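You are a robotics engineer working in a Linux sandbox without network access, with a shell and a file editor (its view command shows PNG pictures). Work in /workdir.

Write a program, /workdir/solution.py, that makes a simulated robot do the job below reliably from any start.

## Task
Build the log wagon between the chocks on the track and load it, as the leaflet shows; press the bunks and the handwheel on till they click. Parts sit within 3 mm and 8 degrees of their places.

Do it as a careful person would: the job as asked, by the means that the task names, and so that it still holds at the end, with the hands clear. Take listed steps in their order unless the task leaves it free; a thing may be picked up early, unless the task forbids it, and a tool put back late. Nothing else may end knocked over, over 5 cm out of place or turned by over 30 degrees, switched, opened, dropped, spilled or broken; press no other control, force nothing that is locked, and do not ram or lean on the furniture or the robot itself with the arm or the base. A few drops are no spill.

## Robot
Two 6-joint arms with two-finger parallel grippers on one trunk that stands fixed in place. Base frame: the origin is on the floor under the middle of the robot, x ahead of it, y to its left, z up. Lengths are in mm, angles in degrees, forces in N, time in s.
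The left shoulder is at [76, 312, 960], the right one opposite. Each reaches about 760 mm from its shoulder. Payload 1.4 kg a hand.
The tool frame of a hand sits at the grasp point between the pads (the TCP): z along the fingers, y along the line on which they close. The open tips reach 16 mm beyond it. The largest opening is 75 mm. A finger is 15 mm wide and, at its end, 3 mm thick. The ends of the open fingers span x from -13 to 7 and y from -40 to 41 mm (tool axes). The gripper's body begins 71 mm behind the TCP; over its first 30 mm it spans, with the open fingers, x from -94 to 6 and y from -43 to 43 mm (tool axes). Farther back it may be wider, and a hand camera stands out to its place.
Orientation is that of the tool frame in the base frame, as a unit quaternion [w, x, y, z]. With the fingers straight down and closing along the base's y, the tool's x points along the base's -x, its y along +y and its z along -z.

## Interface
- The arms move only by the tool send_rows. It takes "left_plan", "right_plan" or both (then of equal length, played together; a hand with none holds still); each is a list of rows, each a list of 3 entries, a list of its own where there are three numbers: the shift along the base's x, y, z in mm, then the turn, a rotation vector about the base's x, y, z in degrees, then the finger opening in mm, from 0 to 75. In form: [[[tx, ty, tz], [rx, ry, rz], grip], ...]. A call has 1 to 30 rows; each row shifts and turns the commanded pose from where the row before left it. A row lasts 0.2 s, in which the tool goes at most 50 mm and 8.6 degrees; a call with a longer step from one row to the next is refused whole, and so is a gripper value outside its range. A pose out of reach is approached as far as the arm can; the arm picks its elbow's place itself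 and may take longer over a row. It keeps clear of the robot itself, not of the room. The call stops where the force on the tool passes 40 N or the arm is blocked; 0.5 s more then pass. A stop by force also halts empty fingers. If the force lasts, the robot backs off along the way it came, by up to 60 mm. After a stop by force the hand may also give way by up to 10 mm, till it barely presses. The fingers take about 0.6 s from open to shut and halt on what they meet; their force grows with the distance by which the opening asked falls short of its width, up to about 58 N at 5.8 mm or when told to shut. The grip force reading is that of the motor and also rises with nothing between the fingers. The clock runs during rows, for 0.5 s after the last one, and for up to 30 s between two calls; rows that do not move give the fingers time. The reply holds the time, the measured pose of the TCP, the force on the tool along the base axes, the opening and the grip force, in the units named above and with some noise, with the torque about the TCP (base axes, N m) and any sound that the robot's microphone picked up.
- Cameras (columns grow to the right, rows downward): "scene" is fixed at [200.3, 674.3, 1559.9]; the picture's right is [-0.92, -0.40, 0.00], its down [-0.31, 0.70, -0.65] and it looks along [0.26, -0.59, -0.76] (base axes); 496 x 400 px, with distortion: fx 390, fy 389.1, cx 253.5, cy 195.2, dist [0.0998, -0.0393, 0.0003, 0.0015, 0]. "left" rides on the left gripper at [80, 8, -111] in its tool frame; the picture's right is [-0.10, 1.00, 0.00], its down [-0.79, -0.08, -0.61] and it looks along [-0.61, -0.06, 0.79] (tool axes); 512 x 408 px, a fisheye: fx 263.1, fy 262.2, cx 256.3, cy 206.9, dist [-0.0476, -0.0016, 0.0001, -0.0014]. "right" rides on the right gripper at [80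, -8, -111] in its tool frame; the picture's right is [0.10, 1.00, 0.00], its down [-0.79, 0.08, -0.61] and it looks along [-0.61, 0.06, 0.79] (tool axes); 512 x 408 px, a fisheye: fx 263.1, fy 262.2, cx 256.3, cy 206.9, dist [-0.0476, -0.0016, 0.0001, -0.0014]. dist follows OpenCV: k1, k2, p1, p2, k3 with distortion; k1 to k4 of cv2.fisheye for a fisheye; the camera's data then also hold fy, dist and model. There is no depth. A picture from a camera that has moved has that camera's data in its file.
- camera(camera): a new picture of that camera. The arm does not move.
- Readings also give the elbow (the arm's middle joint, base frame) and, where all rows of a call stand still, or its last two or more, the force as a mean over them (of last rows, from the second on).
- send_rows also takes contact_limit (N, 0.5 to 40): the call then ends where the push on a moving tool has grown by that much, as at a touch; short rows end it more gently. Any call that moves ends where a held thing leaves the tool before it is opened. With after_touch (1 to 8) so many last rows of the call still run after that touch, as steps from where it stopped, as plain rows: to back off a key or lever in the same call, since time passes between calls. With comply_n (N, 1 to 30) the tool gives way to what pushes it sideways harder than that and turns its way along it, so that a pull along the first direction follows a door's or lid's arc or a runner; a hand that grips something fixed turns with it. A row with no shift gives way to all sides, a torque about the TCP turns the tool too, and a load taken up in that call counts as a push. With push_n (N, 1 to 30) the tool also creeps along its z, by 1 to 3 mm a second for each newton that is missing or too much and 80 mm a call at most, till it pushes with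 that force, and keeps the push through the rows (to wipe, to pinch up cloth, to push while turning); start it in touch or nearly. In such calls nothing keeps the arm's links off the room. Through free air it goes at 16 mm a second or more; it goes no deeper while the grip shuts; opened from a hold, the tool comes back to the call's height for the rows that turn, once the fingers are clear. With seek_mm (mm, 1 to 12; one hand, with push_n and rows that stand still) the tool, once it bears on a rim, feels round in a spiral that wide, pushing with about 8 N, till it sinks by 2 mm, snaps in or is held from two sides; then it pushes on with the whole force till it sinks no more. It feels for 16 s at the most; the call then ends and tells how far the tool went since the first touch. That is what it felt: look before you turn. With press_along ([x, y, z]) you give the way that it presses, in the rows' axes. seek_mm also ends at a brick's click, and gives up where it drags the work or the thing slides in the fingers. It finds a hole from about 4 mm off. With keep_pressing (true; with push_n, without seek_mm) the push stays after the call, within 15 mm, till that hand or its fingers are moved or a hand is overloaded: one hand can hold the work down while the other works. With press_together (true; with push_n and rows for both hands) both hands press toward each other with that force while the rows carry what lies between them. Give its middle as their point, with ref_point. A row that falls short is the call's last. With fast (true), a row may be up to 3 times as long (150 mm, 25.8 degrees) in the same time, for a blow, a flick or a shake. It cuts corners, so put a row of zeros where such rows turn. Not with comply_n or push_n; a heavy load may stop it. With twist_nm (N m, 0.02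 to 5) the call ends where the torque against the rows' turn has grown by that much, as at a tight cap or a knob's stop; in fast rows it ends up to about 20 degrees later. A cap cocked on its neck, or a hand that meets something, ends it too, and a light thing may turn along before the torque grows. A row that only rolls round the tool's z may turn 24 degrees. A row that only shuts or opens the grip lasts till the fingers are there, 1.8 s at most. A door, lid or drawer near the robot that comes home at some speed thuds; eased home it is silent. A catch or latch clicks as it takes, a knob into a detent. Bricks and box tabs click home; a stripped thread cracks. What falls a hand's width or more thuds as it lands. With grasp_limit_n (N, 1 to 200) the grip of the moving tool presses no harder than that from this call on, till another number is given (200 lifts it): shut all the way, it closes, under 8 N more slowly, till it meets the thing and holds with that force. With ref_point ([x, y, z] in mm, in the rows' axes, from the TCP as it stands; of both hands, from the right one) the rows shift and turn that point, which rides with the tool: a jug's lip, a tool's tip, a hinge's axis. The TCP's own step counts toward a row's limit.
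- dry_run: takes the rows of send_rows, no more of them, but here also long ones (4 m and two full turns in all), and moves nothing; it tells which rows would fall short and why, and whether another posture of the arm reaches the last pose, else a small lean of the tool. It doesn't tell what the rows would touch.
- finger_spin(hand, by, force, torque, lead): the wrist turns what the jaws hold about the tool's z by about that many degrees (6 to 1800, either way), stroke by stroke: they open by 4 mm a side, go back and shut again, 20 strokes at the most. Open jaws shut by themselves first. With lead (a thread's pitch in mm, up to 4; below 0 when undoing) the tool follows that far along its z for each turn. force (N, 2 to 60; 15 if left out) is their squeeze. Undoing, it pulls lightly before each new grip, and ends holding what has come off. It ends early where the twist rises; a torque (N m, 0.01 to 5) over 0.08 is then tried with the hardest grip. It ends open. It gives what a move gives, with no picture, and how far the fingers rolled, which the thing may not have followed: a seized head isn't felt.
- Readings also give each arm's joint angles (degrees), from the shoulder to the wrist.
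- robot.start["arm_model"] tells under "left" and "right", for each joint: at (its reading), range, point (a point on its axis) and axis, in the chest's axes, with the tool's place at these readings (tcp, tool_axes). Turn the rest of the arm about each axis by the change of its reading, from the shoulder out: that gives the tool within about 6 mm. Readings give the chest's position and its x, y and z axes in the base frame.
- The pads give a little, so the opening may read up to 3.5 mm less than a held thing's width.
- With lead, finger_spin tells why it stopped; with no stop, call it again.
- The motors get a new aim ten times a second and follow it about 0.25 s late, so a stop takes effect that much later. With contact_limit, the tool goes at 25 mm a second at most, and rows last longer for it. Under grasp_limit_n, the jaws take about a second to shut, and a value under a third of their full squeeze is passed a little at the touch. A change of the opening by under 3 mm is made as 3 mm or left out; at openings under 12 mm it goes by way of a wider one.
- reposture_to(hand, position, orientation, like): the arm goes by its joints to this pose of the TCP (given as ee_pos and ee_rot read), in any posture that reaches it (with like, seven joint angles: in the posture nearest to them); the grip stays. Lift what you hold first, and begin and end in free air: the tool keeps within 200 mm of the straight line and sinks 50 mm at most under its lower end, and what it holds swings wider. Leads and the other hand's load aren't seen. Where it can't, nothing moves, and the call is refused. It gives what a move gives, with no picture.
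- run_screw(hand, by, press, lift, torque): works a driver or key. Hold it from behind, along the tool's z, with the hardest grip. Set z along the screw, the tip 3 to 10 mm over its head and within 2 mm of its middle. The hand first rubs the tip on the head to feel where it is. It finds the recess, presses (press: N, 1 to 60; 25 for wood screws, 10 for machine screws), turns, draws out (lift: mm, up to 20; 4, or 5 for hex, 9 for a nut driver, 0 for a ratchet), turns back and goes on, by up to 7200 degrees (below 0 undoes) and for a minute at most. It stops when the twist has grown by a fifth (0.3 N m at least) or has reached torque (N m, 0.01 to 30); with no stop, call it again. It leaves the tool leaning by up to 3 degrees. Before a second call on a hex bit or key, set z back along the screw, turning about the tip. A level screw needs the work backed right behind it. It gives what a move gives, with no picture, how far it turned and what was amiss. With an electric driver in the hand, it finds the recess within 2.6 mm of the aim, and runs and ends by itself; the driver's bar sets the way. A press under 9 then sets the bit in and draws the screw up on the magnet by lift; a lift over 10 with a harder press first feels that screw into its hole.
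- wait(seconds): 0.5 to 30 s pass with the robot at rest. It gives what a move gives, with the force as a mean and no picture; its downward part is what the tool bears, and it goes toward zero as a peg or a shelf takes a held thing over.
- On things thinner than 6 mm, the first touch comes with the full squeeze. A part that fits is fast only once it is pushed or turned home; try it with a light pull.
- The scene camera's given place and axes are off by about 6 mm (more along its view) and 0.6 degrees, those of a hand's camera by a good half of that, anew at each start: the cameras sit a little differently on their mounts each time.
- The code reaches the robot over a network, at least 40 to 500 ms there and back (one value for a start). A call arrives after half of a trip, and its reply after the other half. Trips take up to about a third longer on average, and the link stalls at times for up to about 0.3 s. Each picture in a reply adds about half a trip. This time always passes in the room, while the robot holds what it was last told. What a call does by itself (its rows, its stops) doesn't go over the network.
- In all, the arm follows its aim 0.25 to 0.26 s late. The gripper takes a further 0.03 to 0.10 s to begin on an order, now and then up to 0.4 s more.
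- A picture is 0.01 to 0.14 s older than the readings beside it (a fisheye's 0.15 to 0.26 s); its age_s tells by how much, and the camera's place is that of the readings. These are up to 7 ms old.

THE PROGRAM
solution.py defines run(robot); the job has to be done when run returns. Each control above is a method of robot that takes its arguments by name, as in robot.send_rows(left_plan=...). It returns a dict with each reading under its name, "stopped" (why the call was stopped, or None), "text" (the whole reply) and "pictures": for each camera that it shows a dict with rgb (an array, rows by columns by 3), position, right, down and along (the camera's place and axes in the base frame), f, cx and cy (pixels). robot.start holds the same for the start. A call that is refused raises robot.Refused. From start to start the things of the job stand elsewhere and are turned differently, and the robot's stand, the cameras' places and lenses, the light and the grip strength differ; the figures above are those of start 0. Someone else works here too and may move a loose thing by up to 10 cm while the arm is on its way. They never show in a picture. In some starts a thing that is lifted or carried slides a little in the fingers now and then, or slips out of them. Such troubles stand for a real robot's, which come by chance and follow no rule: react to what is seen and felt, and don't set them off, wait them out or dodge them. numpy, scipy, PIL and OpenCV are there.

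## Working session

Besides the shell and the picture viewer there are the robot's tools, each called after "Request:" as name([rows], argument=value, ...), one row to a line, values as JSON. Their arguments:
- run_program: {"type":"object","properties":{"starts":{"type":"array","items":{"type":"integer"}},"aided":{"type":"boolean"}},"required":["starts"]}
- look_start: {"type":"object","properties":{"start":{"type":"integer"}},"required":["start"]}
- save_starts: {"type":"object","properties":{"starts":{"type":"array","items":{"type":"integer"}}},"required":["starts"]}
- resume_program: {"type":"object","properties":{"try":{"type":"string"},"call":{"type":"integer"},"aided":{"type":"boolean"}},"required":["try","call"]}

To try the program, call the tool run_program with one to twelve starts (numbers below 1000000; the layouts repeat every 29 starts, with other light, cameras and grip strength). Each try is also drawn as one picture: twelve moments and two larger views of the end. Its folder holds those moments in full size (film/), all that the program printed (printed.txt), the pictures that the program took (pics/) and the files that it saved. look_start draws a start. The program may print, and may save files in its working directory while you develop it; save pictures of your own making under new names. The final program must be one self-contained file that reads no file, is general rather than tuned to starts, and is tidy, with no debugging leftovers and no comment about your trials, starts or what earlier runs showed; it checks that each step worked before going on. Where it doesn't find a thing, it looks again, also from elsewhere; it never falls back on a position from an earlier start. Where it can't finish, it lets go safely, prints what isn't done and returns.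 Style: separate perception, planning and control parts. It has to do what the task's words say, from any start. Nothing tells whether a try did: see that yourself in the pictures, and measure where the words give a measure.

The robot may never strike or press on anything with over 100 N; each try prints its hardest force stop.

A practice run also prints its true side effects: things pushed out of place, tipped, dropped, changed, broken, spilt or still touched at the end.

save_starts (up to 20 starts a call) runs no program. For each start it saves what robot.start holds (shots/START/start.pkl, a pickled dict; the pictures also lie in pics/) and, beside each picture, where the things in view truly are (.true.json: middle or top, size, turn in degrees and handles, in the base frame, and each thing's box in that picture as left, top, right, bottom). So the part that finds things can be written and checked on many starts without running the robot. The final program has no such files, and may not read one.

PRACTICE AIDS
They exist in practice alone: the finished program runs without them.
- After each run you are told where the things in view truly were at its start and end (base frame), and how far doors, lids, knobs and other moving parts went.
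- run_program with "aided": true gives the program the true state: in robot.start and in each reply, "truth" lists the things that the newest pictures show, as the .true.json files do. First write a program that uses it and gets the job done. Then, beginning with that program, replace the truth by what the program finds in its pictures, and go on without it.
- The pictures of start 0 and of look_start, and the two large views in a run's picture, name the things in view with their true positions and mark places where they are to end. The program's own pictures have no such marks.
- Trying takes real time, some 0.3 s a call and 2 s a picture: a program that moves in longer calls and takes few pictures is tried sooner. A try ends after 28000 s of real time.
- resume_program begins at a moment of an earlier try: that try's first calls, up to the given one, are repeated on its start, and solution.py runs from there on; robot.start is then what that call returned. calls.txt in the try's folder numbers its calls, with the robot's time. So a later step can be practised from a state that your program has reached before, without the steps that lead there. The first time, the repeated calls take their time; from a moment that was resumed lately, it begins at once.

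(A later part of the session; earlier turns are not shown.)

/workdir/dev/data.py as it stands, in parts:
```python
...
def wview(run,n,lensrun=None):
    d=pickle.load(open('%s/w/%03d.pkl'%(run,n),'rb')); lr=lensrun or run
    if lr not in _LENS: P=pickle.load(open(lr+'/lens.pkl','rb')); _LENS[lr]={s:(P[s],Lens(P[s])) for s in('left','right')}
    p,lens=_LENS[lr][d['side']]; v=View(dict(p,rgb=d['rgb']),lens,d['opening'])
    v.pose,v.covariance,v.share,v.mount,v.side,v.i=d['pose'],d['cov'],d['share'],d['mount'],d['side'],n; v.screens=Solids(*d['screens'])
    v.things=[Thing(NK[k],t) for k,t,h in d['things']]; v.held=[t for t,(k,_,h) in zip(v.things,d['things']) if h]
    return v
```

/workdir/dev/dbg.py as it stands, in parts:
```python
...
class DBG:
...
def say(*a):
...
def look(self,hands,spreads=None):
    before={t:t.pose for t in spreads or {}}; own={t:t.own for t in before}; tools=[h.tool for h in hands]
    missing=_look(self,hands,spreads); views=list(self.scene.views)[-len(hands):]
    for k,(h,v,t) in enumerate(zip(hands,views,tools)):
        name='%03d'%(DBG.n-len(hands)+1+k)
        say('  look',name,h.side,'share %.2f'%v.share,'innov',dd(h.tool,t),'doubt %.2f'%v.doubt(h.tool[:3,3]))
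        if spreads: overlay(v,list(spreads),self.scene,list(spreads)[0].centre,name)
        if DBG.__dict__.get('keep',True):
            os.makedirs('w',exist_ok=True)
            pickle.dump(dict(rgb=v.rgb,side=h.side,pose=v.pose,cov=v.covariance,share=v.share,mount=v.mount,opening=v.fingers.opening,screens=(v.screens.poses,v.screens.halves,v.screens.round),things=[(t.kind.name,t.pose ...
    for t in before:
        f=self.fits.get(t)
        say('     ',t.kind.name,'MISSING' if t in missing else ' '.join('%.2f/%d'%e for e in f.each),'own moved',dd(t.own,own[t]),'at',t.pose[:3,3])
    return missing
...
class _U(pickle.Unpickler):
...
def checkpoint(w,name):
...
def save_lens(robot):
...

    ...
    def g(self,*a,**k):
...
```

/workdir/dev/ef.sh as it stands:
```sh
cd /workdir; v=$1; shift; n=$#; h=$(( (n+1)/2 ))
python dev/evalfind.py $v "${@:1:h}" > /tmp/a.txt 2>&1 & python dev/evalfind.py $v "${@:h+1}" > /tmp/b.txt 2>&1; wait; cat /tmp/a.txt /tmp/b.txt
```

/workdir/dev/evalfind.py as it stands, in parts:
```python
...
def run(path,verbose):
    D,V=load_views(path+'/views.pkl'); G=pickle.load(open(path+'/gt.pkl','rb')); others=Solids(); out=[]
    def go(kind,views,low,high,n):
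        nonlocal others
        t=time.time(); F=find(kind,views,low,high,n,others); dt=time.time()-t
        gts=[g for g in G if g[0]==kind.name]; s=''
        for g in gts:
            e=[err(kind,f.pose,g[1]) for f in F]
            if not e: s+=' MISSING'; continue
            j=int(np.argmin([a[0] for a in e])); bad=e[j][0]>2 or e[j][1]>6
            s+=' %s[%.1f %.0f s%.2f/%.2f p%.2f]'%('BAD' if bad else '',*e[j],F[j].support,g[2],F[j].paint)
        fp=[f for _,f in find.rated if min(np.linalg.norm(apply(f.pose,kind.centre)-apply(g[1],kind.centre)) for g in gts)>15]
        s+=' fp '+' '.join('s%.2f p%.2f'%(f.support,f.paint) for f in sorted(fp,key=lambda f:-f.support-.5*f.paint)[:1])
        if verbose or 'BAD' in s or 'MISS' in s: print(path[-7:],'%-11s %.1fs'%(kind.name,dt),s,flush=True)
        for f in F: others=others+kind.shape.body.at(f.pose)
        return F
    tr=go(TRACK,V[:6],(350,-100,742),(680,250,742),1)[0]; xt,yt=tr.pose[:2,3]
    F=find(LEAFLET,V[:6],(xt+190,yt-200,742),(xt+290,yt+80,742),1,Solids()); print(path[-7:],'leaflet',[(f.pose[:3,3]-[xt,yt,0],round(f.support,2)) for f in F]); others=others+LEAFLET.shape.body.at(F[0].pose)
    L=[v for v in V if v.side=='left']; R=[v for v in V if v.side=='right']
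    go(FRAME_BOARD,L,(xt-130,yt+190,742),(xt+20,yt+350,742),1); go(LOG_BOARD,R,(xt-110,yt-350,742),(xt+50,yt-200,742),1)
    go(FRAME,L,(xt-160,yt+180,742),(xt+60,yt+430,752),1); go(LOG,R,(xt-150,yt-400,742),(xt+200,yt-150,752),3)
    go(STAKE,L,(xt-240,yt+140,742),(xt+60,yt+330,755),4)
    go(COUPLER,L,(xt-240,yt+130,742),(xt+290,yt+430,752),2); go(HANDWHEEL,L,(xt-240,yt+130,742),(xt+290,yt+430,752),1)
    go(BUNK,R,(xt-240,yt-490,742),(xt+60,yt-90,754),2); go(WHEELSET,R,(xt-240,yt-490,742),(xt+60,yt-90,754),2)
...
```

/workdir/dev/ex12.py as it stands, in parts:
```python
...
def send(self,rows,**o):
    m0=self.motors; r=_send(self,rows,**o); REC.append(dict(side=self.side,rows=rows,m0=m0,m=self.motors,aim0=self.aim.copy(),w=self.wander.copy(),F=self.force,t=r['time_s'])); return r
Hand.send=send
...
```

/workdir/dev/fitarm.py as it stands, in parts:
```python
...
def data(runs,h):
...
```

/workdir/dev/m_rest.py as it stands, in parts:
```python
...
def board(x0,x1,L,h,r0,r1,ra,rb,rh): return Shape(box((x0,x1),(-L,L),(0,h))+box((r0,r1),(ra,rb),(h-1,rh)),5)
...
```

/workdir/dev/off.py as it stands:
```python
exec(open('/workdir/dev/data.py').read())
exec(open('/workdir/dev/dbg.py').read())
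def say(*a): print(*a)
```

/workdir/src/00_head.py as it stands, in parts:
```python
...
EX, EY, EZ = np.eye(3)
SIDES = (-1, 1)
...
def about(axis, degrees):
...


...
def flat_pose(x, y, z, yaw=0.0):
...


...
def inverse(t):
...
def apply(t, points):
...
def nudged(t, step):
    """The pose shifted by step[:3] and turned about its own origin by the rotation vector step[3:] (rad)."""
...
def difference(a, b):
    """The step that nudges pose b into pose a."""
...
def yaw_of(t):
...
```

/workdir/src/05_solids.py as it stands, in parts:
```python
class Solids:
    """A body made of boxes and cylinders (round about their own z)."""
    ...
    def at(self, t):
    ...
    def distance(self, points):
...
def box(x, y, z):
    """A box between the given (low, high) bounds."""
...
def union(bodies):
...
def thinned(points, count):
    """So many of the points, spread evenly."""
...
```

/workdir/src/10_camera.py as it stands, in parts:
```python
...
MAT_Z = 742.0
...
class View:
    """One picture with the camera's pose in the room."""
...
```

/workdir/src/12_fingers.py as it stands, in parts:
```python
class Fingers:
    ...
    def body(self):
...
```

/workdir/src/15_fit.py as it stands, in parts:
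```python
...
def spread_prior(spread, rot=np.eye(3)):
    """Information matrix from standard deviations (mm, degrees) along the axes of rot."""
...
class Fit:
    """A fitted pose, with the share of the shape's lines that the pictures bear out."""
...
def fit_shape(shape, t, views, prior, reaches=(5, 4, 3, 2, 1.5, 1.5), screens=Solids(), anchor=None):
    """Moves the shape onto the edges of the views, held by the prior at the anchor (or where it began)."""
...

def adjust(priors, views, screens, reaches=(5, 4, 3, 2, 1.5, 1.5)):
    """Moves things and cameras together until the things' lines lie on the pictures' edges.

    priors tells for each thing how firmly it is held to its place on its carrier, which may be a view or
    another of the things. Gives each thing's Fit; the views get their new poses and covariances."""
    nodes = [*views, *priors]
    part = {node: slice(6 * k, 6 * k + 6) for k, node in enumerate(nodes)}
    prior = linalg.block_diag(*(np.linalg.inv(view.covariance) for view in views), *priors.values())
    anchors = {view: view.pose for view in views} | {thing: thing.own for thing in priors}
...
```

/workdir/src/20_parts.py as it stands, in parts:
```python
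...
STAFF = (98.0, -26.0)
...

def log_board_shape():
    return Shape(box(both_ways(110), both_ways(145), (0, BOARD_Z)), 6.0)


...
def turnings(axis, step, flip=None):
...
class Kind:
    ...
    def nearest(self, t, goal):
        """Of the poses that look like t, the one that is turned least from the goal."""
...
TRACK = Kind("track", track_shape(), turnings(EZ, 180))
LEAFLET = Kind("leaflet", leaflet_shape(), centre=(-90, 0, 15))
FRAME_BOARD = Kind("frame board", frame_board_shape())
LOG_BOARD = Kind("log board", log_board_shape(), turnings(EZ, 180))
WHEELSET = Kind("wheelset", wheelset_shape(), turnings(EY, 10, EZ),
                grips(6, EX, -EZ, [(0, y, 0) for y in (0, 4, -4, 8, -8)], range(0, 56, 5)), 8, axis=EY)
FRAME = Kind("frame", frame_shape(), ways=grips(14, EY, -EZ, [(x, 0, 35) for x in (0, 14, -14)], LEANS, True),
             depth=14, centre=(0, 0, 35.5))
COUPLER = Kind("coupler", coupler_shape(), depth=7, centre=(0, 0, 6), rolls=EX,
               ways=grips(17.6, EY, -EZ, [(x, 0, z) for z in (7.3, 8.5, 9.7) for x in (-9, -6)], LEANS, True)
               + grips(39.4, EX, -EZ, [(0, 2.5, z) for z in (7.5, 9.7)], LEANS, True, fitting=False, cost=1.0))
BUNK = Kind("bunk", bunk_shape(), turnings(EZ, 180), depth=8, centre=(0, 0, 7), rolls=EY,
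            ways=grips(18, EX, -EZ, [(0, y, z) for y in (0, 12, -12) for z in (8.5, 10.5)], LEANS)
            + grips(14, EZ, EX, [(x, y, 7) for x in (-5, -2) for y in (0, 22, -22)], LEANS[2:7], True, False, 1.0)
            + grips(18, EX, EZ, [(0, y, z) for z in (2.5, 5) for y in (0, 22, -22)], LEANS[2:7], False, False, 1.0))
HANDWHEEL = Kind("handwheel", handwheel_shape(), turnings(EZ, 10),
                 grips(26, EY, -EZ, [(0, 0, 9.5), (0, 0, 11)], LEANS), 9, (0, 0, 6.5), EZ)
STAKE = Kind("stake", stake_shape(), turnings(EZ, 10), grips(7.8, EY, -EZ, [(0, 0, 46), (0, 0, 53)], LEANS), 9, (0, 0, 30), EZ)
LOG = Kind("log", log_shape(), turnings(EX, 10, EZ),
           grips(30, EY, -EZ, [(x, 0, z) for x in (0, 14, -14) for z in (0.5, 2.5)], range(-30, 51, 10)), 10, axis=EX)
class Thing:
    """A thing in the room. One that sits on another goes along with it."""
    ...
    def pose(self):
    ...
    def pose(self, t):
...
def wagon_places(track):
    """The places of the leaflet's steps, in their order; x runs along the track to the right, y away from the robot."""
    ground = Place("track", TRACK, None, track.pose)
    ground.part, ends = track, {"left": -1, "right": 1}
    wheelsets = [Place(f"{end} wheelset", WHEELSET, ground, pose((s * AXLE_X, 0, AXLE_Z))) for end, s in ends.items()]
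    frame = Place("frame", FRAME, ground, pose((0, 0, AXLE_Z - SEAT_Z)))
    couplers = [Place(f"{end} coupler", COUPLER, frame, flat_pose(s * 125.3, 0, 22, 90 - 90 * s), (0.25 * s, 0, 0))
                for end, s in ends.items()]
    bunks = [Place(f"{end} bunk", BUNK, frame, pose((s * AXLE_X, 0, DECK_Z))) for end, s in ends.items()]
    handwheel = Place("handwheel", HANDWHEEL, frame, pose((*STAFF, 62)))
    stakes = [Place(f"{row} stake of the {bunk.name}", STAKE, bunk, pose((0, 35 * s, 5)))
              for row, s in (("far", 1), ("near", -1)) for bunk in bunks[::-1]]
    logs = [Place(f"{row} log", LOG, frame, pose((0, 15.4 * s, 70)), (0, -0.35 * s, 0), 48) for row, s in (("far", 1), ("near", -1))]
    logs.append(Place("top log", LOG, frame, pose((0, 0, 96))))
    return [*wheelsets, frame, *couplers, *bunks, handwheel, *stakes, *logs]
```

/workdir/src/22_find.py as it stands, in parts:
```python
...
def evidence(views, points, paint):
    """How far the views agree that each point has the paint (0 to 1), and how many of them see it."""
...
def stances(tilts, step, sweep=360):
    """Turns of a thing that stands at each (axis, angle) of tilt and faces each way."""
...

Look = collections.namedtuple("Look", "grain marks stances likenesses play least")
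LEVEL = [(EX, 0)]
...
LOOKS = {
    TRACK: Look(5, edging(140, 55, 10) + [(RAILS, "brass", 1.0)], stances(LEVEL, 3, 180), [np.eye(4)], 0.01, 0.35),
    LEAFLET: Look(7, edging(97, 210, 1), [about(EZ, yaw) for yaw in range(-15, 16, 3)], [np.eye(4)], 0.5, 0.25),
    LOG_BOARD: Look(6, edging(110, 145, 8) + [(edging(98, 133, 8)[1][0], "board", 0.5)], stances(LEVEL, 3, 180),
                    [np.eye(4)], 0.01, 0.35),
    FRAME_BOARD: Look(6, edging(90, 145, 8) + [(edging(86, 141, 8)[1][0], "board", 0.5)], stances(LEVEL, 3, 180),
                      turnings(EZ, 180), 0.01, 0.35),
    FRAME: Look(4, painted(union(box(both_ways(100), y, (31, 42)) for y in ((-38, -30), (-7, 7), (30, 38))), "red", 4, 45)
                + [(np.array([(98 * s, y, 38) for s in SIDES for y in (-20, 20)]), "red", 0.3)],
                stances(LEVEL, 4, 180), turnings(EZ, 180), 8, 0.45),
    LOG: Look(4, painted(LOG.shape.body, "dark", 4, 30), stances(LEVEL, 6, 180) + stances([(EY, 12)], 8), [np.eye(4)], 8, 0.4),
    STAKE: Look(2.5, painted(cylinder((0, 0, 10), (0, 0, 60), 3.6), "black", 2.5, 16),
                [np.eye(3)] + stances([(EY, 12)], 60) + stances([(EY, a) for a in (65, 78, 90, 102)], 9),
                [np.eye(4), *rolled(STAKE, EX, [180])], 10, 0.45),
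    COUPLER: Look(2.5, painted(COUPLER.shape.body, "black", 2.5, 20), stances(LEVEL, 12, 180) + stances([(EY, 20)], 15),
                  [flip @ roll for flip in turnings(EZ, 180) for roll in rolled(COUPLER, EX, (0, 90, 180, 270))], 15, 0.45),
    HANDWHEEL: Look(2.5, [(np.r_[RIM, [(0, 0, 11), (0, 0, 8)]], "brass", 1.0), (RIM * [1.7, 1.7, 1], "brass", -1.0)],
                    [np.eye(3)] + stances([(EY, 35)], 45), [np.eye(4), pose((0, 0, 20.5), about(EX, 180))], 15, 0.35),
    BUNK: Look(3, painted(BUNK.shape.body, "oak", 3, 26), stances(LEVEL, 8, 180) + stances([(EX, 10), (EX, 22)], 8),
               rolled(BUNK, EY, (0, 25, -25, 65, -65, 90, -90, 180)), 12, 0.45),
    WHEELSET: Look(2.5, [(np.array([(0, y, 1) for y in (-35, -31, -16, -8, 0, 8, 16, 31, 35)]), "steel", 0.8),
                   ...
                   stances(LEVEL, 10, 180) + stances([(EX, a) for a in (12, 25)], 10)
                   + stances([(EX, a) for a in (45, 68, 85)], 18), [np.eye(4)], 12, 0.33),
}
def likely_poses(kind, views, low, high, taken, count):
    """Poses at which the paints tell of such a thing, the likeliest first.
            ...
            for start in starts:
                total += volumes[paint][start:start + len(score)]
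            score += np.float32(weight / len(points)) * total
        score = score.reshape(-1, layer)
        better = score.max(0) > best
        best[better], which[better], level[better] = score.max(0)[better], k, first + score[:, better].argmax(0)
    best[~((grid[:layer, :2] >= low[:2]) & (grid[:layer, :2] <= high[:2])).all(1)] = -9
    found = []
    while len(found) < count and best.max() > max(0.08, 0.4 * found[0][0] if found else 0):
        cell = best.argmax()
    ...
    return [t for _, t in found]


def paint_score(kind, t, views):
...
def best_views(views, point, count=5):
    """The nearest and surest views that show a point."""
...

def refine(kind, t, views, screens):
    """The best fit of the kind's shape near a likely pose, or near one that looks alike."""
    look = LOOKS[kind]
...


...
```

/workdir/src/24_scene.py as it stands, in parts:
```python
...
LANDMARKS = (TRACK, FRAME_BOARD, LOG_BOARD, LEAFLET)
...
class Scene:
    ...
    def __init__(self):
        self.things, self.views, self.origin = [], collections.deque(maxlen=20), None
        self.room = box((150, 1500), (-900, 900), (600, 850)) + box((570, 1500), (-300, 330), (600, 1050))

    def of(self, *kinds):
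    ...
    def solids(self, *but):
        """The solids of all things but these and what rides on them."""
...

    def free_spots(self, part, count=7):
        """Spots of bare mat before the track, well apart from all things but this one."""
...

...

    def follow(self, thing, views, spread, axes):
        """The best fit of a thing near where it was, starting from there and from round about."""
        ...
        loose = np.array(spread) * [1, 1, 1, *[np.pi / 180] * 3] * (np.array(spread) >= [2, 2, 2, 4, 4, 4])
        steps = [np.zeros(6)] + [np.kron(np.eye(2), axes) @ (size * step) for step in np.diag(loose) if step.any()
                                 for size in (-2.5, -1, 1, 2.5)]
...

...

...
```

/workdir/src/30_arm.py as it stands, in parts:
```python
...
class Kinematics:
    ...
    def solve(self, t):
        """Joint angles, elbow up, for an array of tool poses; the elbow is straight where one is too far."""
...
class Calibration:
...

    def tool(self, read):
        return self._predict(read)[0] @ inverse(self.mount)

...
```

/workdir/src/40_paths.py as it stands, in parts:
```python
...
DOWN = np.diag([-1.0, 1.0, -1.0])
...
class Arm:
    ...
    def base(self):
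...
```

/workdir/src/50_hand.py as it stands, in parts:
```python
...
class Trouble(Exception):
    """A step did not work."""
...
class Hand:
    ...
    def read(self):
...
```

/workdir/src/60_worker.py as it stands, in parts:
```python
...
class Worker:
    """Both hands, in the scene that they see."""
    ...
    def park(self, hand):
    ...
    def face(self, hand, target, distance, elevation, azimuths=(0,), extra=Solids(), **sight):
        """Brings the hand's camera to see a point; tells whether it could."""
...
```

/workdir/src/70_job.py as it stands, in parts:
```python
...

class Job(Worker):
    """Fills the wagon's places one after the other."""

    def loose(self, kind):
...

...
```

View /workdir/v/a.png

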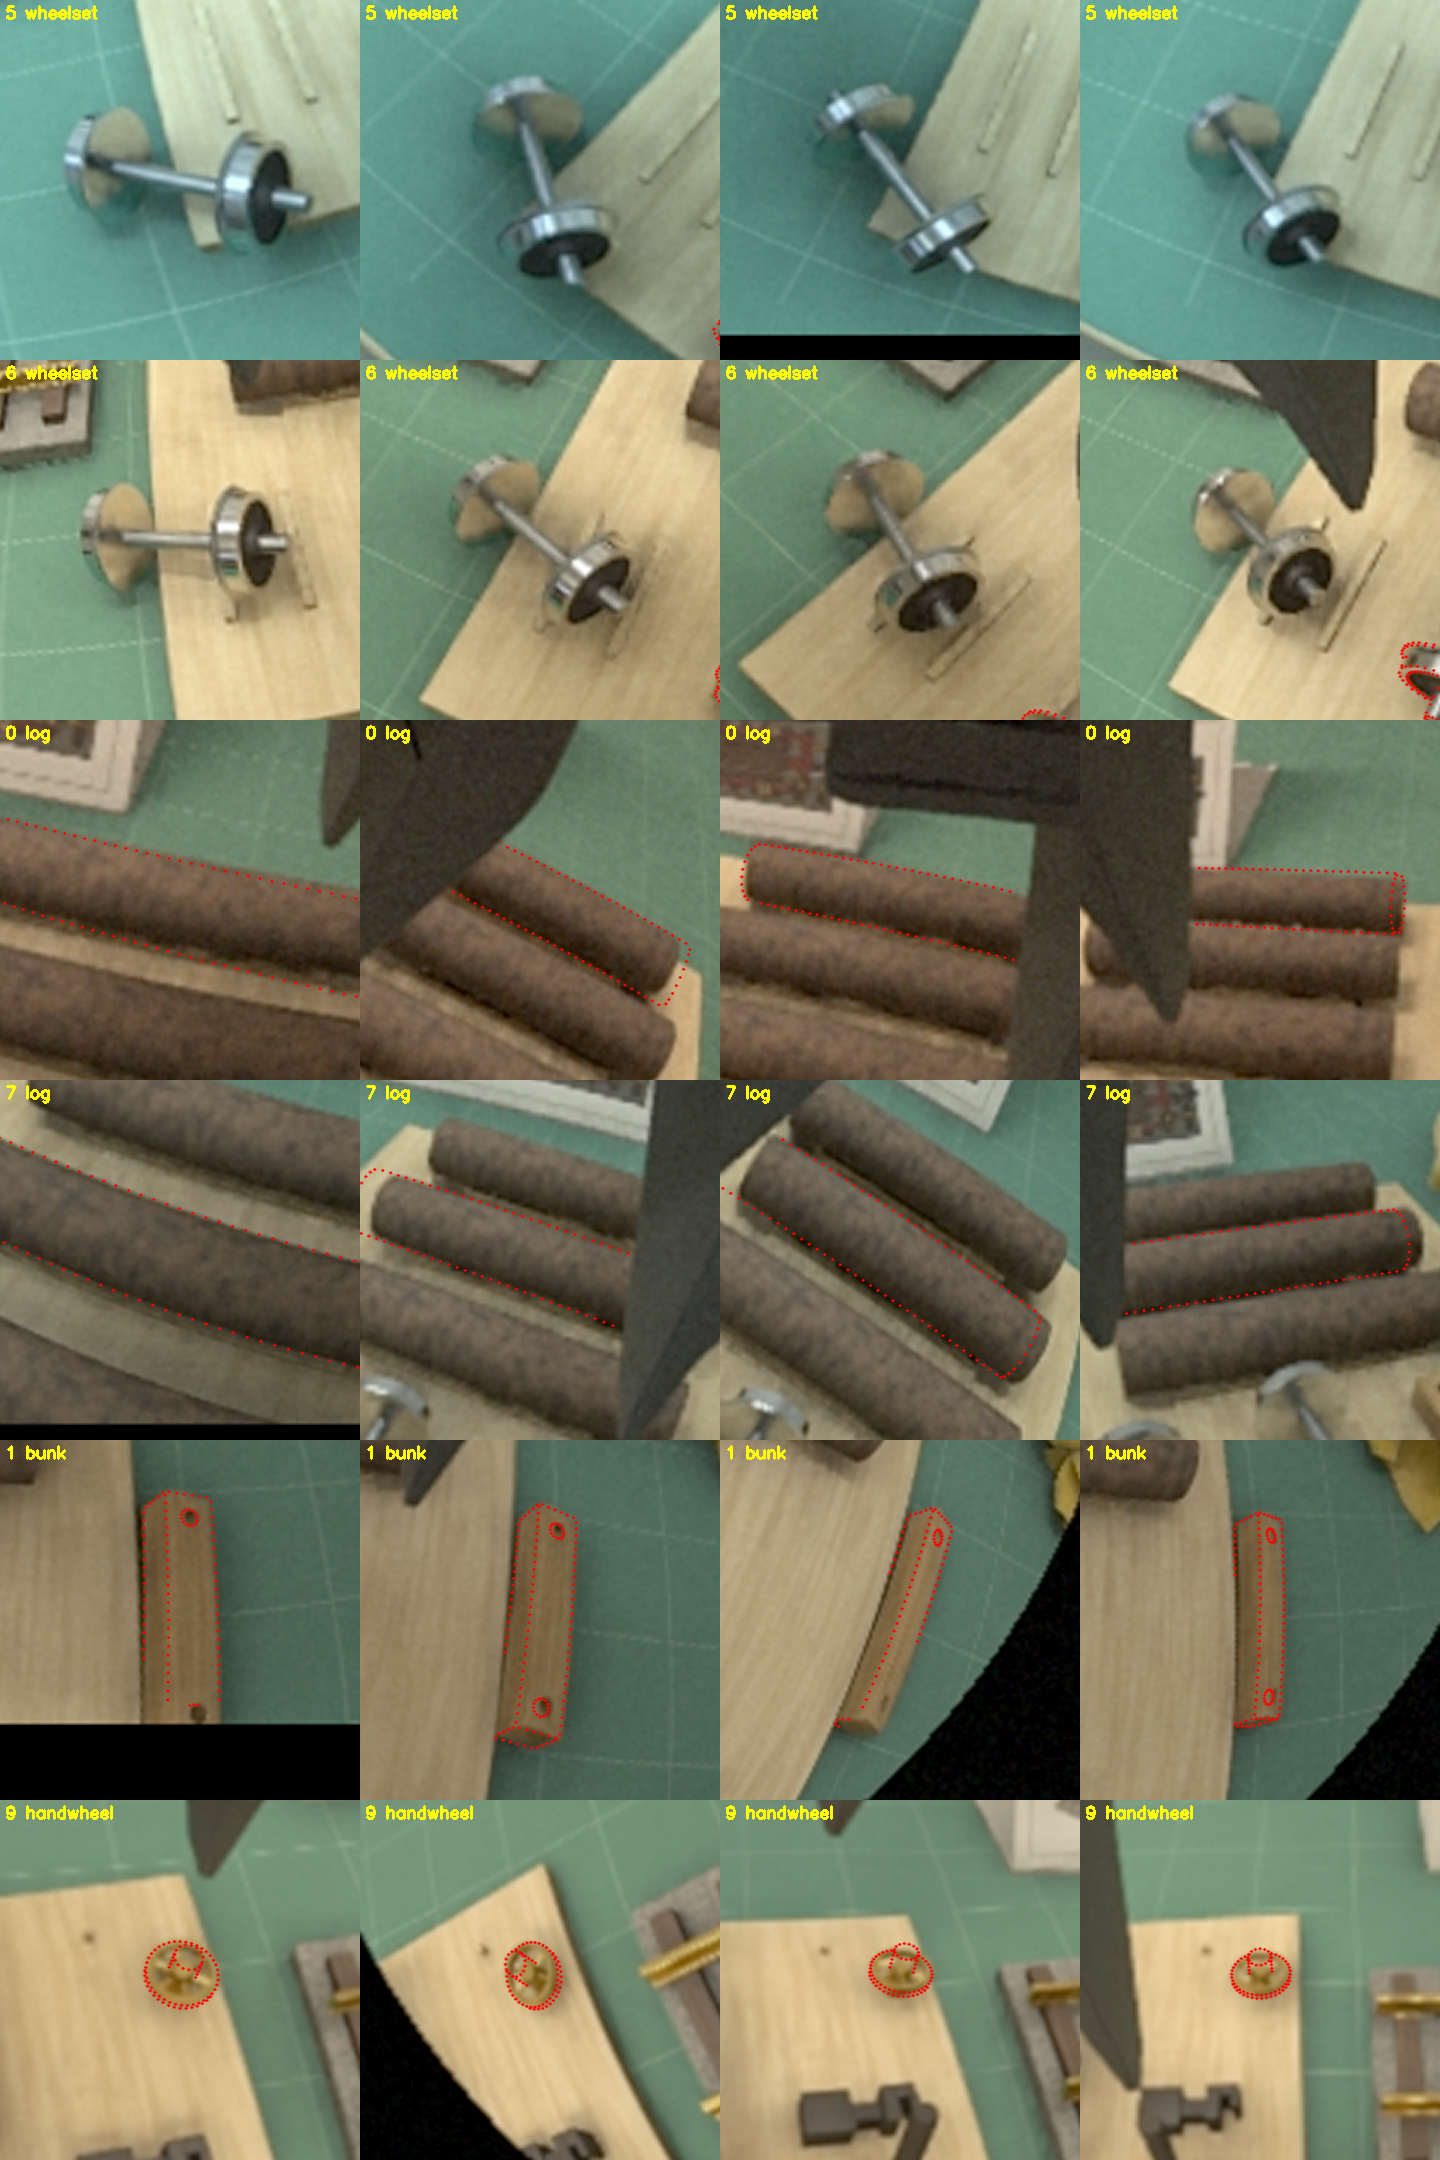

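```bash
cd /workdir; python - <<'P'
def sub(path, a, b, n=1):
    s=open(path).read(); assert a in s, (path,a); open(path,'w').write(s.replace(a,b,n))
sub('src/15_fit.py','''def adjust(priors, views''','''def best_fit(shape, guesses, views, prior, screens, merit):
    """The fit of most merit that starts from one of the guesses."""
    fits = sorted((fit_shape(shape, guess, views[:3], prior, (5, 4, 3, 2), screens) for guess in guesses), key=merit)
    return max((fit_shape(shape, fit.pose, views, prior, (3, 2, 1.5), screens) for fit in fits[-3:]), key=merit)


def adjust(priors, views''')
s=open('src/22_find.py').read()
i=s.index('def refine(')
s=s[:i]+'''def slides(kind, t, shares):
    """The pose moved both ways along the thing's length, by these shares of it."""
    sizes = np.ptp(kind.shape.hull, axis=0)
    return [t @ pose(side * share * sizes * (sizes == sizes.max())) for share in shares for side in SIDES]


def refine(kind, t, views, others):
    """The best fit of the kind's shape near a likely pose, or near one that looks alike, resting on something."""
    look, others = LOOKS[kind], others.near(t[:3, 3], 220)
    prior = spread_prior([2 * look.grain] * 2 + [min(look.play, 2 * look.grain), look.play, look.play, 12])

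    def merit(fit):
        hull = apply(fit.pose, kind.shape.skin)
        afloat = abs(min(others.distance(hull).min(), hull[:, 2].min() - MAT_Z))
        return fit.support - 0.015 * np.clip(afloat - 1.5, 0, 8) + 0.02 * fit.pose[2, 2] * (kind.axis is None)

    def alike(first):
        return [first @ other for other in look.likenesses if kind is not STAKE or (first @ other)[2, 2] > -0.5]

    if look.play < 1:
        return best_fit(kind.shape, alike(pose((*t[:2, 3], MAT_Z), t[:3, :3])), views, prior, others, merit)
    fit = best_fit(kind.shape, alike(t), views, prior, others, merit)
    for _ in range(3):
        if fit.support < look.least - 0.15:
            break
        middle = pose(apply(fit.pose, kind.centre))
        guesses = alike(fit.pose) + slides(kind, fit.pose, (0.05, 0.12))
        guesses += [nudged(middle, step) @ inverse(middle) @ fit.pose for side in SIDES
                    for step in side * np.diag([3, 3, 3, *[np.radians(look.play)] * 3])]
        fit, before = max(best_fit(kind.shape, guesses, views, prior, others, merit), fit, key=merit), fit
        if merit(fit) < merit(before) + 0.02:
            break
    return fit


def find(kind, views, low, high, count, others, hints=()):
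    """Up to so many things of a kind between two corners, apart from the other things' solids.

    Gives their fits, and the spots where there seemed to be one though no fit bore it out."""
    rated, doubtful = [], []
    for t in [*hints] or likely_poses(kind, views, np.array(low, float), np.array(high, float), others, 2 * count + 3):
        near = best_views(views, apply(t, kind.centre))
        fit = refine(kind, t, near, others) if len(near) >= 2 else Fit(t)
        if fit.support > LOOKS[kind].least:
            fit.paint = paint_score(kind, fit.pose, near)
            rated.append((fit.support + 0.5 * fit.paint, fit))
        else:
            doubtful.append(apply(t, kind.centre))
    found = []
    for _, fit in sorted(rated, key=lambda entry: -entry[0]):
        inside = apply(fit.pose, LOOKS[kind].marks[0][0])
        if len(found) < count and (others.distance(inside) < 0).mean() < 0.2:
            found.append(fit)
            others = others + kind.shape.body.at(fit.pose)
    find.rated = rated
    return found, doubtful
'''
s=s.replace("max(0.08, 0.4 * found[0][0] if found else 0)","max(0.06, 0.2 * found[0][0] if found else 0)")
open('src/22_find.py','w').write(s)
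s=open('src/24_scene.py').read()
i=s.index('        steps = [np.zeros(6)]')
s=s[:i]+'''        guesses = [first, *also, *slides(thing.kind, first, (0.1, 0.2, 0.35) if thing.kind is LOG and loose.any() else ())]
        guesses += [nudged(first, np.kron(np.eye(2), axes) @ (size * step)) for step in np.diag(loose) if step.any()
                    for size in (-2.5, -1, 1, 2.5)]

        def merit(fit):
            return fit.support - min(0.002 * difference(fit.pose, first) @ prior @ difference(fit.pose, first), 0.05)

        return best_fit(thing.kind.shape, guesses, views, prior, screens, merit)
'''
s=s.replace("def follow(self, thing, views, spread, axes):","def follow(self, thing, views, spread, axes, also=()):")
open('src/24_scene.py','w').write(s)
sub('dev/evalfind.py','F=find(kind,views,low,high,n,others)','F=find(kind,views,low,high,n,others)[0]')
sub('dev/evalfind.py','1,Solids());','1,Solids())[0];')
sub('dev/evalfind.py',"    go(STAKE,L,(xt-240,yt+140,742),(xt+60,yt+330,755),4)\n","    others=others+union(STAKE.shape.body.at(g[1]) for g in G if g[0]=='stake')\n")
P
time bash dev/ef.sh 1 runs/010_start* > /tmp/c.txt; grep "BAD\|MISS" /tmp/c.txt; grep -c . /tmp/c.txt; grep "fp s" /tmp/c.txt
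```

```text
_start0 log board   0.4s  BAD[3.9 0 s0.49/0.66 p0.61] fp s0.52 p0.32
_start1 bunk        7.2s  BAD[12.0 166 s0.65/0.61 p0.57] [0.2 0 s0.83/0.82 p0.69] fp 
start11 coupler     5.0s  [0.4 1 s0.65/0.66 p0.47] BAD[322.8 112 s0.65/0.63 p0.47] fp 
_start2 log board   0.4s  BAD[5.0 0 s0.58/0.64 p0.59] fp s0.44 p0.41
_start2 handwheel   4.2s  BAD[2.1 3 s0.54/0.59 p0.59] fp 
_start3 coupler     6.4s  [0.1 0 s0.74/0.71 p0.51] BAD[13.0 155 s0.50/0.65 p0.27] fp s0.78 p0.24
_start4 frame       11.7s  BAD[0.2 180 s0.78/0.77 p0.89] fp 
_start6 handwheel   4.5s  BAD[1.0 6 s0.57/0.42 p0.69] fp 
_start7 frame board 0.7s  BAD[7.3 0 s0.41/0.67 p0.61] fp 
_start7 handwheel   6.6s  BAD[21.7 177 s0.62/0.62 p0.36] fp 
_start9 handwheel   6.3s  BAD[2.6 12 s0.60/0.62 p0.42] fp 
120
_start0 track       0.9s  [0.5 0 s0.52/0.52 p0.79] fp s0.37 p0.45
_start0 frame board 0.6s  [0.7 0 s0.62/0.66 p0.64] fp s0.37 p0.35
_start0 log board   0.4s  BAD[3.9 0 s0.49/0.66 p0.61] fp s0.52 p0.32
_start0 coupler     8.0s  [0.4 2 s0.73/0.66 p0.46] [0.5 1 s0.69/0.68 p0.36] fp s0.49 p0.07
_start0 wheelset    10.3s  [1.2 0 s0.51/0.49 p0.87] [0.3 1 s0.57/0.48 p0.87] fp s0.35 p0.28
_start1 track       0.9s  [0.4 0 s0.56/0.57 p0.77] fp s0.42 p0.47
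_start1 frame board 0.6s  [0.1 0 s0.66/0.64 p0.65] fp s0.45 p0.30
_start1 log board   0.4s  [1.1 0 s0.56/0.64 p0.56] fp s0.40 p0.29
_start1 frame       10.3s  [0.1 0 s0.76/0.76 p0.88] fp s0.45 p0.64
_start1 wheelset    11.3s  [0.8 1 s0.56/0.54 p0.95] [0.6 0 s0.53/0.52 p0.95] fp s0.39 p0.03
start10 track       0.8s  [0.5 0 s0.55/0.55 p0.79] fp s0.45 p0.47
start10 log board   0.4s  [0.5 0 s0.65/0.67 p0.56] fp s0.35 p0.37
start10 wheelset    9.3s  [0.6 0 s0.54/0.51 p1.01] [0.5 1 s0.54/0.46 p0.95] fp s0.43 p-0.61
start11 track       0.9s  [0.5 0 s0.51/0.52 p0.77] fp s0.42 p0.50
start11 log board   0.5s  [0.7 0 s0.61/0.65 p0.62] fp s0.40 p0.44
_start2 track       1.0s  [0.4 0 s0.59/0.60 p0.93] fp s0.46 p0.62
_start2 log board   0.4s  BAD[5.0 0 s0.58/0.64 p0.59] fp s0.44 p0.41
_start2 wheelset    10.7s  [0.3 0 s0.59/0.48 p0.83] [0.6 1 s0.57/0.50 p0.85] fp s0.53 p-0.08
_start3 track       0.9s  [0.7 0 s0.53/0.55 p0.73] fp s0.43 p0.49
_start3 frame board 0.6s  [0.7 0 s0.65/0.69 p0.66] fp s0.35 p0.43
_start3 coupler     6.4s  [0.1 0 s0.74/0.71 p0.51] BAD[13.0 155 s0.50/0.65 p0.27] fp s0.78 p0.24
_start3 wheelset    12.6s  [0.6 1 s0.54/0.53 p0.89] [0.3 1 s0.58/0.47 p0.91] fp s0.40 p-0.08
_start4 track       1.0s  [0.6 0 s0.63/0.64 p0.95] fp s0.50 p0.62
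_start4 frame board 0.6s  [0.2 0 s0.63/0.67 p0.64] fp s0.51 p0.33
_start4 log board   0.4s  [0.7 0 s0.65/0.70 p0.55] fp s0.44 p0.41
_start4 wheelset    11.5s  [0.5 1 s0.62/0.54 p0.93] [0.5 1 s0.57/0.54 p0.98] fp s0.40 p0.02
_start5 track       0.9s  [0.3 0 s0.53/0.53 p0.83] fp s0.41 p0.48
_start5 frame board 0.6s  [0.6 0 s0.62/0.67 p0.66] fp s0.48 p0.40
_start5 log board   0.4s  [0.7 0 s0.62/0.62 p0.60] fp s0.49 p0.32
_start5 bunk        6.6s  [0.1 1 s0.77/0.81 p0.57] [0.3 1 s0.79/0.79 p0.60] fp s0.53 p0.43
_start6 track       0.9s  [0.6 0 s0.51/0.51 p0.75] fp s0.40 p0.48
_start6 log board   0.4s  [1.1 0 s0.57/0.64 p0.66] fp s0.43 p0.36
_start6 wheelset    12.0s  [0.7 1 s0.61/0.48 p0.68] [0.4 1 s0.59/0.51 p0.90] fp s0.53 p-0.28
_start7 track       1.0s  [0.5 0 s0.54/0.54 p0.70] fp s0.46 p0.45
_start7 log board   0.4s  [0.6 0 s0.66/0.69 p0.64] fp s0.39 p0.41
_start7 coupler     8.8s  [0.4 1 s0.76/0.73 p0.42] [0.2 1 s0.72/0.69 p0.30] fp s0.58 p0.37
_start7 wheelset    12.4s  [0.3 1 s0.59/0.50 p0.87] [0.2 1 s0.57/0.47 p0.86] fp s0.38 p0.03
_start8 track       1.0s  [0.4 0 s0.51/0.54 p0.72] fp s0.39 p0.47
_start8 frame board 0.7s  [0.9 0 s0.65/0.68 p0.64] fp s0.37 p0.38
_start8 coupler     6.9s  [0.2 1 s0.73/0.66 p0.46] [1.0 1 s0.66/0.57 p0.30] fp s0.47 p0.06
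_start8 wheelset    9.6s  [1.8 1 s0.42/0.41 p1.01] [1.3 3 s0.47/0.39 p0.98] fp s0.36 p-0.15
_start9 frame board 0.6s  [0.7 0 s0.62/0.65 p0.67] fp s0.43 p0.30
_start9 log board   0.4s  [0.7 0 s0.65/0.71 p0.65] fp s0.36 p0.40
_start9 coupler     8.0s  [0.5 2 s0.70/0.66 p0.48] [0.6 1 s0.70/0.70 p0.34] fp s0.59 p0.10
_start9 wheelset    10.1s  [0.5 1 s0.59/0.53 p0.84] [0.9 4 s0.50/0.44 p0.91] fp s0.41 p-0.15
real	4m44.986s
user	9m6.274s
sys	0m3.689s
```

```bash
cd /workdir; df -h . | tail -1; du -sh runs runs/032_start4/* | sort -h | tail -8; ls runs/032_start4/pics | head -5; ls runs/032_start4/w | head -3; ls runs/032_start4/pics | wc -l; cat runs/032_start4/printed.txt | head; free -m; ps aux --sort=-rss | head -5 | cut -c1-150
```

```text
/dev/vda        252G  2.7G   79G   4% /
1.2G	runs
1005_right.json
1005_right.png
1006_left.json
1006_left.png
1010_right.json
1002.pkl
1005.pkl
1012.pkl
368
               total        used        free      shared  buff/cache   available
Mem:            3984         302        3506          13         400        3682
Swap:              0           0           0
USER       PID %CPU %MEM    VSZ   RSS TTY      STAT START   TIME COMMAND
root         1  0.3  0.3  66044 13620 ?        S<Ll Dec27   0:43 /process_api --firecracker-init --addr 0.0.0.0:2024 --max-ws-buffer-size 32768 --bloc
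agent      443  0.0  0.1   6056  5036 ?        Ss   Dec27   0:00 bash /dev/fd/3
agent     5921  0.0  0.1   7112  4236 ?        R    02:36   0:00 ps aux --sort=-rss
```

```bash
cd /workdir; python - <<'P'
def sub(path, a, b, n=1):
    s=open(path).read(); assert a in s, (path,a); open(path,'w').write(s.replace(a,b,n))
p='src/22_find.py'
sub(p,'''Look = collections.namedtuple("Look", "grain marks stances likenesses play least")''','''Look = collections.namedtuple("Look", "grain marks stances likenesses play least paint")''')
sub(p,'[np.eye(4)], 0.01, 0.35),\n    LEAFLET','[np.eye(4)], 0.01, 0.35, 0.55),\n    LEAFLET')
sub(p,'[np.eye(4)], 0.5, 0.25),','[np.eye(4)], 0.5, 0.25, 0.0),')
sub(p,'''                    [np.eye(4)], 0.01, 0.35),''','''                    [np.eye(4)], 0.01, 0.4, 0.44),''')
sub(p,'turnings(EZ, 180), 0.01, 0.35),','turnings(EZ, 180), 0.01, 0.4, 0.46),')
sub(p,'''"red", 0.3)],
                stances(LEVEL, 4, 180), turnings(EZ, 180), 8, 0.45),''','''"red", 0.3)]
                + [(np.array([(s * STAFF[0], s * STAFF[1], z) for z in (56, 62, 68)]), "dark", 0.3 * s) for s in SIDES],
                stances(LEVEL, 4, 180), turnings(EZ, 180), 8, 0.5, 0.5),''')
sub(p,'[np.eye(4)], 8, 0.4),','[np.eye(4)], 8, 0.4, 0.2),')
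sub(p,'10, 0.45),','10, 0.5, 0.2),')
sub(p,'15, 0.45),','15, 0.5, 0.15),')
sub(p,'15, 0.35),','15, 0.4, 0.2),')
sub(p,'12, 0.45),','12, 0.55, 0.3),')
sub(p,'12, 0.33),','12, 0.33, 0.45),')
s=open(p).read()
i=s.index('def refine(')
s=s[:i]+'''def refine(kind, t, views, others):
    """The best fit of the kind's shape near a likely pose, or near one that looks alike, resting on something."""
    look, others = LOOKS[kind], others.near(t[:3, 3], 220)
    spread = [2 * look.grain] * 2 + [min(look.play, 2 * look.grain), look.play, look.play, 12]
    prior = spread_prior(spread)

    def merit(fit):
        skin = apply(fit.pose, kind.shape.skin)
        afloat = abs(min(others.distance(skin).min(), skin[:, 2].min() - MAT_Z))
        upright = fit.pose[2, 2] * (kind in (BUNK, COUPLER, HANDWHEEL))
        return fit.support + 0.3 * paint_score(kind, fit.pose, views) + 0.02 * upright - 0.015 * np.clip(afloat - 1.5, 0, 8)

    def alike(first):
        return [first @ other for other in look.likenesses if kind is not STAKE or (first @ other)[2, 2] > -0.5]

    fit = best_fit(kind.shape, alike(t if look.play >= 1 else pose((*t[:2, 3], MAT_Z), t[:3, :3])), views, prior, others, merit)
    for _ in range(3):
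        if fit.support < look.least - 0.2 or paint_score(kind, fit.pose, views) < look.paint - 0.15:
            break
        middle = pose(apply(fit.pose, kind.centre))
        steps = [side * step for step in np.diag(spread) * [0.7, 0.7, 0.7, *[np.pi / 180] * 3] for side in SIDES
                 if np.abs(step).max() > 0.1 and look.play >= 1 or step[:2].any()]
        guesses = alike(fit.pose) + slides(kind, fit.pose, (0.05, 0.12) if look.play >= 1 else ())
        guesses += [nudged(middle, step) @ inverse(middle) @ fit.pose for step in steps]
        fit, before = max(best_fit(kind.shape, guesses, views, prior, others, merit), fit, key=merit), fit
        if merit(fit) < merit(before) + 0.02:
            break
    return fit


def find(kind, views, low, high, count, others, hints=()):
    """Up to so many things of a kind between two corners, apart from the other things' solids.

    Gives their poses, and the spots where there seemed to be one though no fit bore it out."""
    look, rated, doubtful = LOOKS[kind], [], []
    for t in [*hints] or likely_poses(kind, views, np.array(low, float), np.array(high, float), others, 2 * count + 3):
        near = best_views(views, apply(t, kind.centre))
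        fit = refine(kind, t, near, others) if len(near) >= 2 else Fit(t)
        paint = paint_score(kind, fit.pose, near) if near else 0.0
        if fit.support > look.least and paint > look.paint:
            rated.append((fit.support + 0.5 * paint, fit.pose))
        else:
            doubtful.append(apply(t, kind.centre))
    found = []
    for _, t in sorted(rated, key=lambda entry: -entry[0]):
        if len(found) < count and (others.distance(apply(t, look.marks[0][0])) < 0).mean() < 0.2:
            found.append(t)
            others = others + kind.shape.body.at(t)
    return found, doubtful
'''
open(p,'w').write(s)

p='src/24_scene.py'
s=open(p).read()
i=s.index('    def free_spots'); j=s.index('    def adjust')
s=s[:i]+'''    def map_mat(self):
        """Notes the spots before the track round which the views show bare mat."""
        x, y = self.of(TRACK)[0].pose[:2, 3]
        grid = np.stack(np.meshgrid(x + np.arange(-300, -50, 10), y + np.arange(-220, 221, 10), [MAT_Z]), -1)[:, :, 0]
        bare = evidence(list(self.views), grid.reshape(-1, 3), "mat")[0].reshape(grid.shape[:2]) > 0.35
        self.mat = grid[ndimage.distance_transform_edt(np.pad(ndimage.binary_closing(bare), 1))[1:-1, 1:-1] >= 4]

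    def free_spots(self, part, count=7):
        """Some spots of bare mat, well apart from all things but this one."""
        room = self.solids(part).distance(self.mat)
        spots = self.mat[room > min(0.6 * room.max(initial=0), 0.5 * part.kind.radius + 35)]
        return [spots.mean(0)[:2], *thinned(spots, count - 1)[:, :2]] if len(spots) else []

'''+s[j:]
s=s.replace('''collections.deque(maxlen=20), None
''','''collections.deque(maxlen=16), None
        self.mat = np.zeros((0, 3))
''')
open(p,'w').write(s)
sub('src/20_parts.py','''def log_board_shape():''','''def stake_holes():
    return [pose((48.4, y, 12)) for y in (-122, -85, -48, -11)]


def log_board_shape():''')
sub('src/20_parts.py','LEANS), 9, (0, 0, 6.5), EZ)','LEANS), 7, (0, 0, 6.5), EZ)')
sub('src/20_parts.py','pose((*STAFF, 62))','pose((*STAFF, 64))')
sub('src/20_parts.py','pose((0, 35 * s, 5))','pose((0, 35 * s, 4.3))')
sub('src/20_parts.py','pose((0, 0, 96))','pose((0, 0, 95.7))')
sub('src/20_parts.py','flat_pose(s * 125.3, 0, 22, 90 - 90 * s)','flat_pose(s * 125.5, 0, 22, 90 - 90 * s)')
sub('dev/dbg.py','dict(rgb=v.rgb,side','dict(side')
sub('dev/data.py',"v=View(dict(p,rgb=d['rgb']),","v=View(dict(p,rgb=d['rgb'] if 'rgb' in d else cv2.imread('%s/pics/%03d_%s.png'%(run,n,d['side']))[:,:,::-1]),")
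P
cat > src/61_search.py <<'E'
# ======================================================================================================
# Control: looking for things
# ======================================================================================================

class Searcher(Worker):
    """Takes the cameras to where things may be, till it has found them."""

    KIT = {FRAME_BOARD: 1, FRAME: 1, STAKE: 4, COUPLER: 2, HANDWHEEL: 1, LOG_BOARD: 1, LOG: 3, BUNK: 2, WHEELSET: 2}
    # Where things are sought first, as corners of a region about the track's middle.
    LEFT, RIGHT = ((-240, 130), (300, 420)), ((-240, -470), (150, -100))
    TABLE = ((-250, -520), (320, 520))

    def survey(self):
        """Finds the track, the leaflet behind it and the kit on both sides."""
        scene = self.scene
        self.glance()
        if not self.gather(TRACK, 1, np.array([(330, -150), (700, 280)])):
            raise Trouble("the track was not found")
        track = scene.of(TRACK)[0]
        track.pose = TRACK.nearest(track.pose, flat_pose(0, 0, 0, -90))
        if not self.gather(LEAFLET, 1, self.region(((190, -200), (290, 80)))):
            raise Trouble("the leaflet was not found")
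        scene.room = box((150, 1500), (-900, 900), (600, 830))
        self.scan(self.region(((-160, 0), (-140, 0))), ((0, 65),), 2)
        scene.map_mat()
        for corners, ways, kinds in ((self.LEFT, ((0, 68), (-55, 52), (55, 52)), list(self.KIT)[:5]),
                                     (self.RIGHT, ((35, 62), (-40, 60)), list(self.KIT)[5:])):
            scene.views.clear()
            self.scan(self.region(corners), ways)
            for kind in kinds:
                hints = [board.pose @ hole for board in scene.of(FRAME_BOARD) for hole in stake_holes() if kind is STAKE]
                self.gather(kind, self.KIT[kind], self.region(corners), hints)
        scene.room = box((150, 1500), (-1200, 1200), (600, MAT_Z))
        scene.views.clear()

    def glance(self):
        """First pictures from high up, from which each arm learns how it truly stands."""
        for hand, spots in ((self.left, ((390, 200, 0, 5), (400, 90, -15, 10), (430, 330, 10, 25))),
                            (self.right, ((390, -130, 10, 5), (400, -20, 20, 10), (420, -260, 0, 20)))):
            if hand is self.right:
                hand.calibration.share_origin(self.left.calibration)
            for x, y, yaw, lean in spots:
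                self.go(hand, hand.arm.solve(pose((x, y, 900), about(EZ, yaw) @ about(EY, -lean) @ DOWN)))
                self.look([hand])
            self.park(hand)

    def region(self, corners):
        return self.scene.of(TRACK)[0].pose[:2, 3] + corners

    def scan(self, corners, ways, hands=1, distance=240):
        """Takes pictures of a region with the nearest hands, from each (azimuth, elevation)."""
        counts = np.maximum(np.round(np.ptp(corners, axis=0) / 200), 1)
        spots = np.array(list(itertools.product(*(low + (high - low) * (np.arange(count) + 0.5) / count
                                                  for low, high, count in zip(*corners, counts)))))
        away = np.array([np.linalg.norm(spots - hand.arm.base[:2], axis=1) for hand in self.hands])
        for hand, own, other in zip(self.hands, away, away[::-1]):
            for spot in spots[(own <= other) | (own < 640) & (hands > 1)]:
                self.park(self.other(hand))
                for azimuth, elevation in ways:
                    if self.face(hand, (*spot, 755), distance, elevation, (azimuth,)):
                        self.look([hand])

    def gather(self, kind, count, corners, hints=(), top=MAT_Z + 12):
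        """Adds so many things of a kind to the scene, looking again from elsewhere if need be; tells whether it could."""
        scene = self.scene
        for ways in (((-30, 75), (60, 45)), ((20, 50), (-70, 45)), None):
            found, doubtful = find(kind, list(scene.views), (*corners[0], MAT_Z),
                                   (*corners[1], MAT_Z if kind in LANDMARKS else top), count, scene.solids(), hints)
            scene.things += [Thing(kind, t) for t in found]
            count, hints = count - len(found), ()
            if not count or ways is None:
                return not count
            for spot in doubtful[:2]:
                self.scan(np.array([spot[:2]] * 2), ways, 1, 280 if kind in LANDMARKS else 170)
            if not doubtful or ways[0][0] > 0:
                self.scan(corners, ways[:1])

    def search(self, kind, last=None):
        """Finds a missing thing round where it was last, or else anywhere on the table; tells whether it could."""
        table = self.region(self.TABLE) if kind is not TRACK else None
        regions = [last[:2] + np.array([[-reach], [reach]]) for reach in (125, 230) if last is not None]
        regions += [self.region(corners) for corners in (self.LEFT, self.RIGHT, ((-240, -140), (150, 160))) if table is not None]
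        for corners in regions:
            corners = corners if table is None else np.clip(corners, *table)
            self.scene.views.clear()
            small = np.ptp(corners, axis=0).max() < 300
            self.scan(corners, ((0, 70), (-55, 50), (55, 50)) if small else ((-35, 62), (35, 62)), 1 + small)
            on_wagon = any(((corners[0] < track.pose[:2, 3] + (50, 140)) & (corners[1] > track.pose[:2, 3] - (50, 140))).all()
                           for track in self.scene.of(TRACK))
            if self.gather(kind, 1, corners, top=MAT_Z + (105 if on_wagon else 30)):
                return True
        return False
E
python - <<'P'
def sub(path, a, b, n=1):
    s=open(path).read(); assert a in s, (path,a); open(path,'w').write(s.replace(a,b,n))
sub('/workdir/src/30_arm.py','''    def tool(self, read):''','''    def share_origin(self, other):
        """Takes over what the other arm has learnt of the mat's coordinates."""
        k = self.ORIGIN
        self.state[k], self.covariance[k, k] = other.state[k], other.covariance[k, k] + np.eye(3)

    def tool(self, read):''')
P
cat > /tmp/main.py <<'E'
def run(robot):
    DBG.robot=robot; save_lens(robot); w=Job(robot)
    try: w.survey()
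    except Exception: say(traceback.format_exc())
    for t in w.scene.things: say('THING',t.kind.name,t.centre,'yaw %.0f'%yaw_of(t.pose),t.pose[2,:3])
    pickle.dump(DBG.truth,open('truth.pkl','wb')); checkpoint(w,'survey')
E
sed -i 's/^class Job(Worker)/class Job(Searcher)/' src/70_job.py
cat >> dev/dbg.py <<'E'
_refine=refine
def refine(kind,t,views,others):
    t0=time.process_time(); f=_refine(kind,t,views,others)
    if f.support>LOOKS[kind].least-0.15: say('     refine',kind.name,apply(f.pose,kind.centre),'s%.2f p%.2f'%(f.support,paint_score(kind,f.pose,views)),'up %.2f'%f.pose[2,2],len(views),'%.1fs'%(time.process_time()-t0))
    return f
_find=find
def find(kind,views,low,high,count,others,hints=()):
    r=_find(kind,views,low,high,count,others,hints); say('FIND',kind.name,count,len(views),'views ->',[apply(t,kind.centre) for t in r[0]],len(r[1]))
    if getattr(DBG,'keepfind',True) and DBG.f is not None:
        os.makedirs('f',exist_ok=True); pickle.dump(dict(kind=kind.name,views=[getattr(v,'n',None) for v in views],low=low,high=high,count=count,others=(others.poses,others.halves,others.round),hints=hints,found=r[0]),open('f/%03d_%s.pkl'%(DBG.n,kind.name.replace(' ','')),'wb'))
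    return r
E
sed -i "s/        name='%03d'%(DBG.n-len(hands)+1+k)/        name='%03d'%v.n/" dev/dbg.py
cat >> dev/dbg.py <<'E'
_snap=Worker.snap
def snap(self,hand):
    v=_snap(self,hand); v.n=DBG.n; return v
Worker.snap=snap
E
dev/mk.sh dev/dbg.py /tmp/main.py
```

```text
2445 solution.py
```

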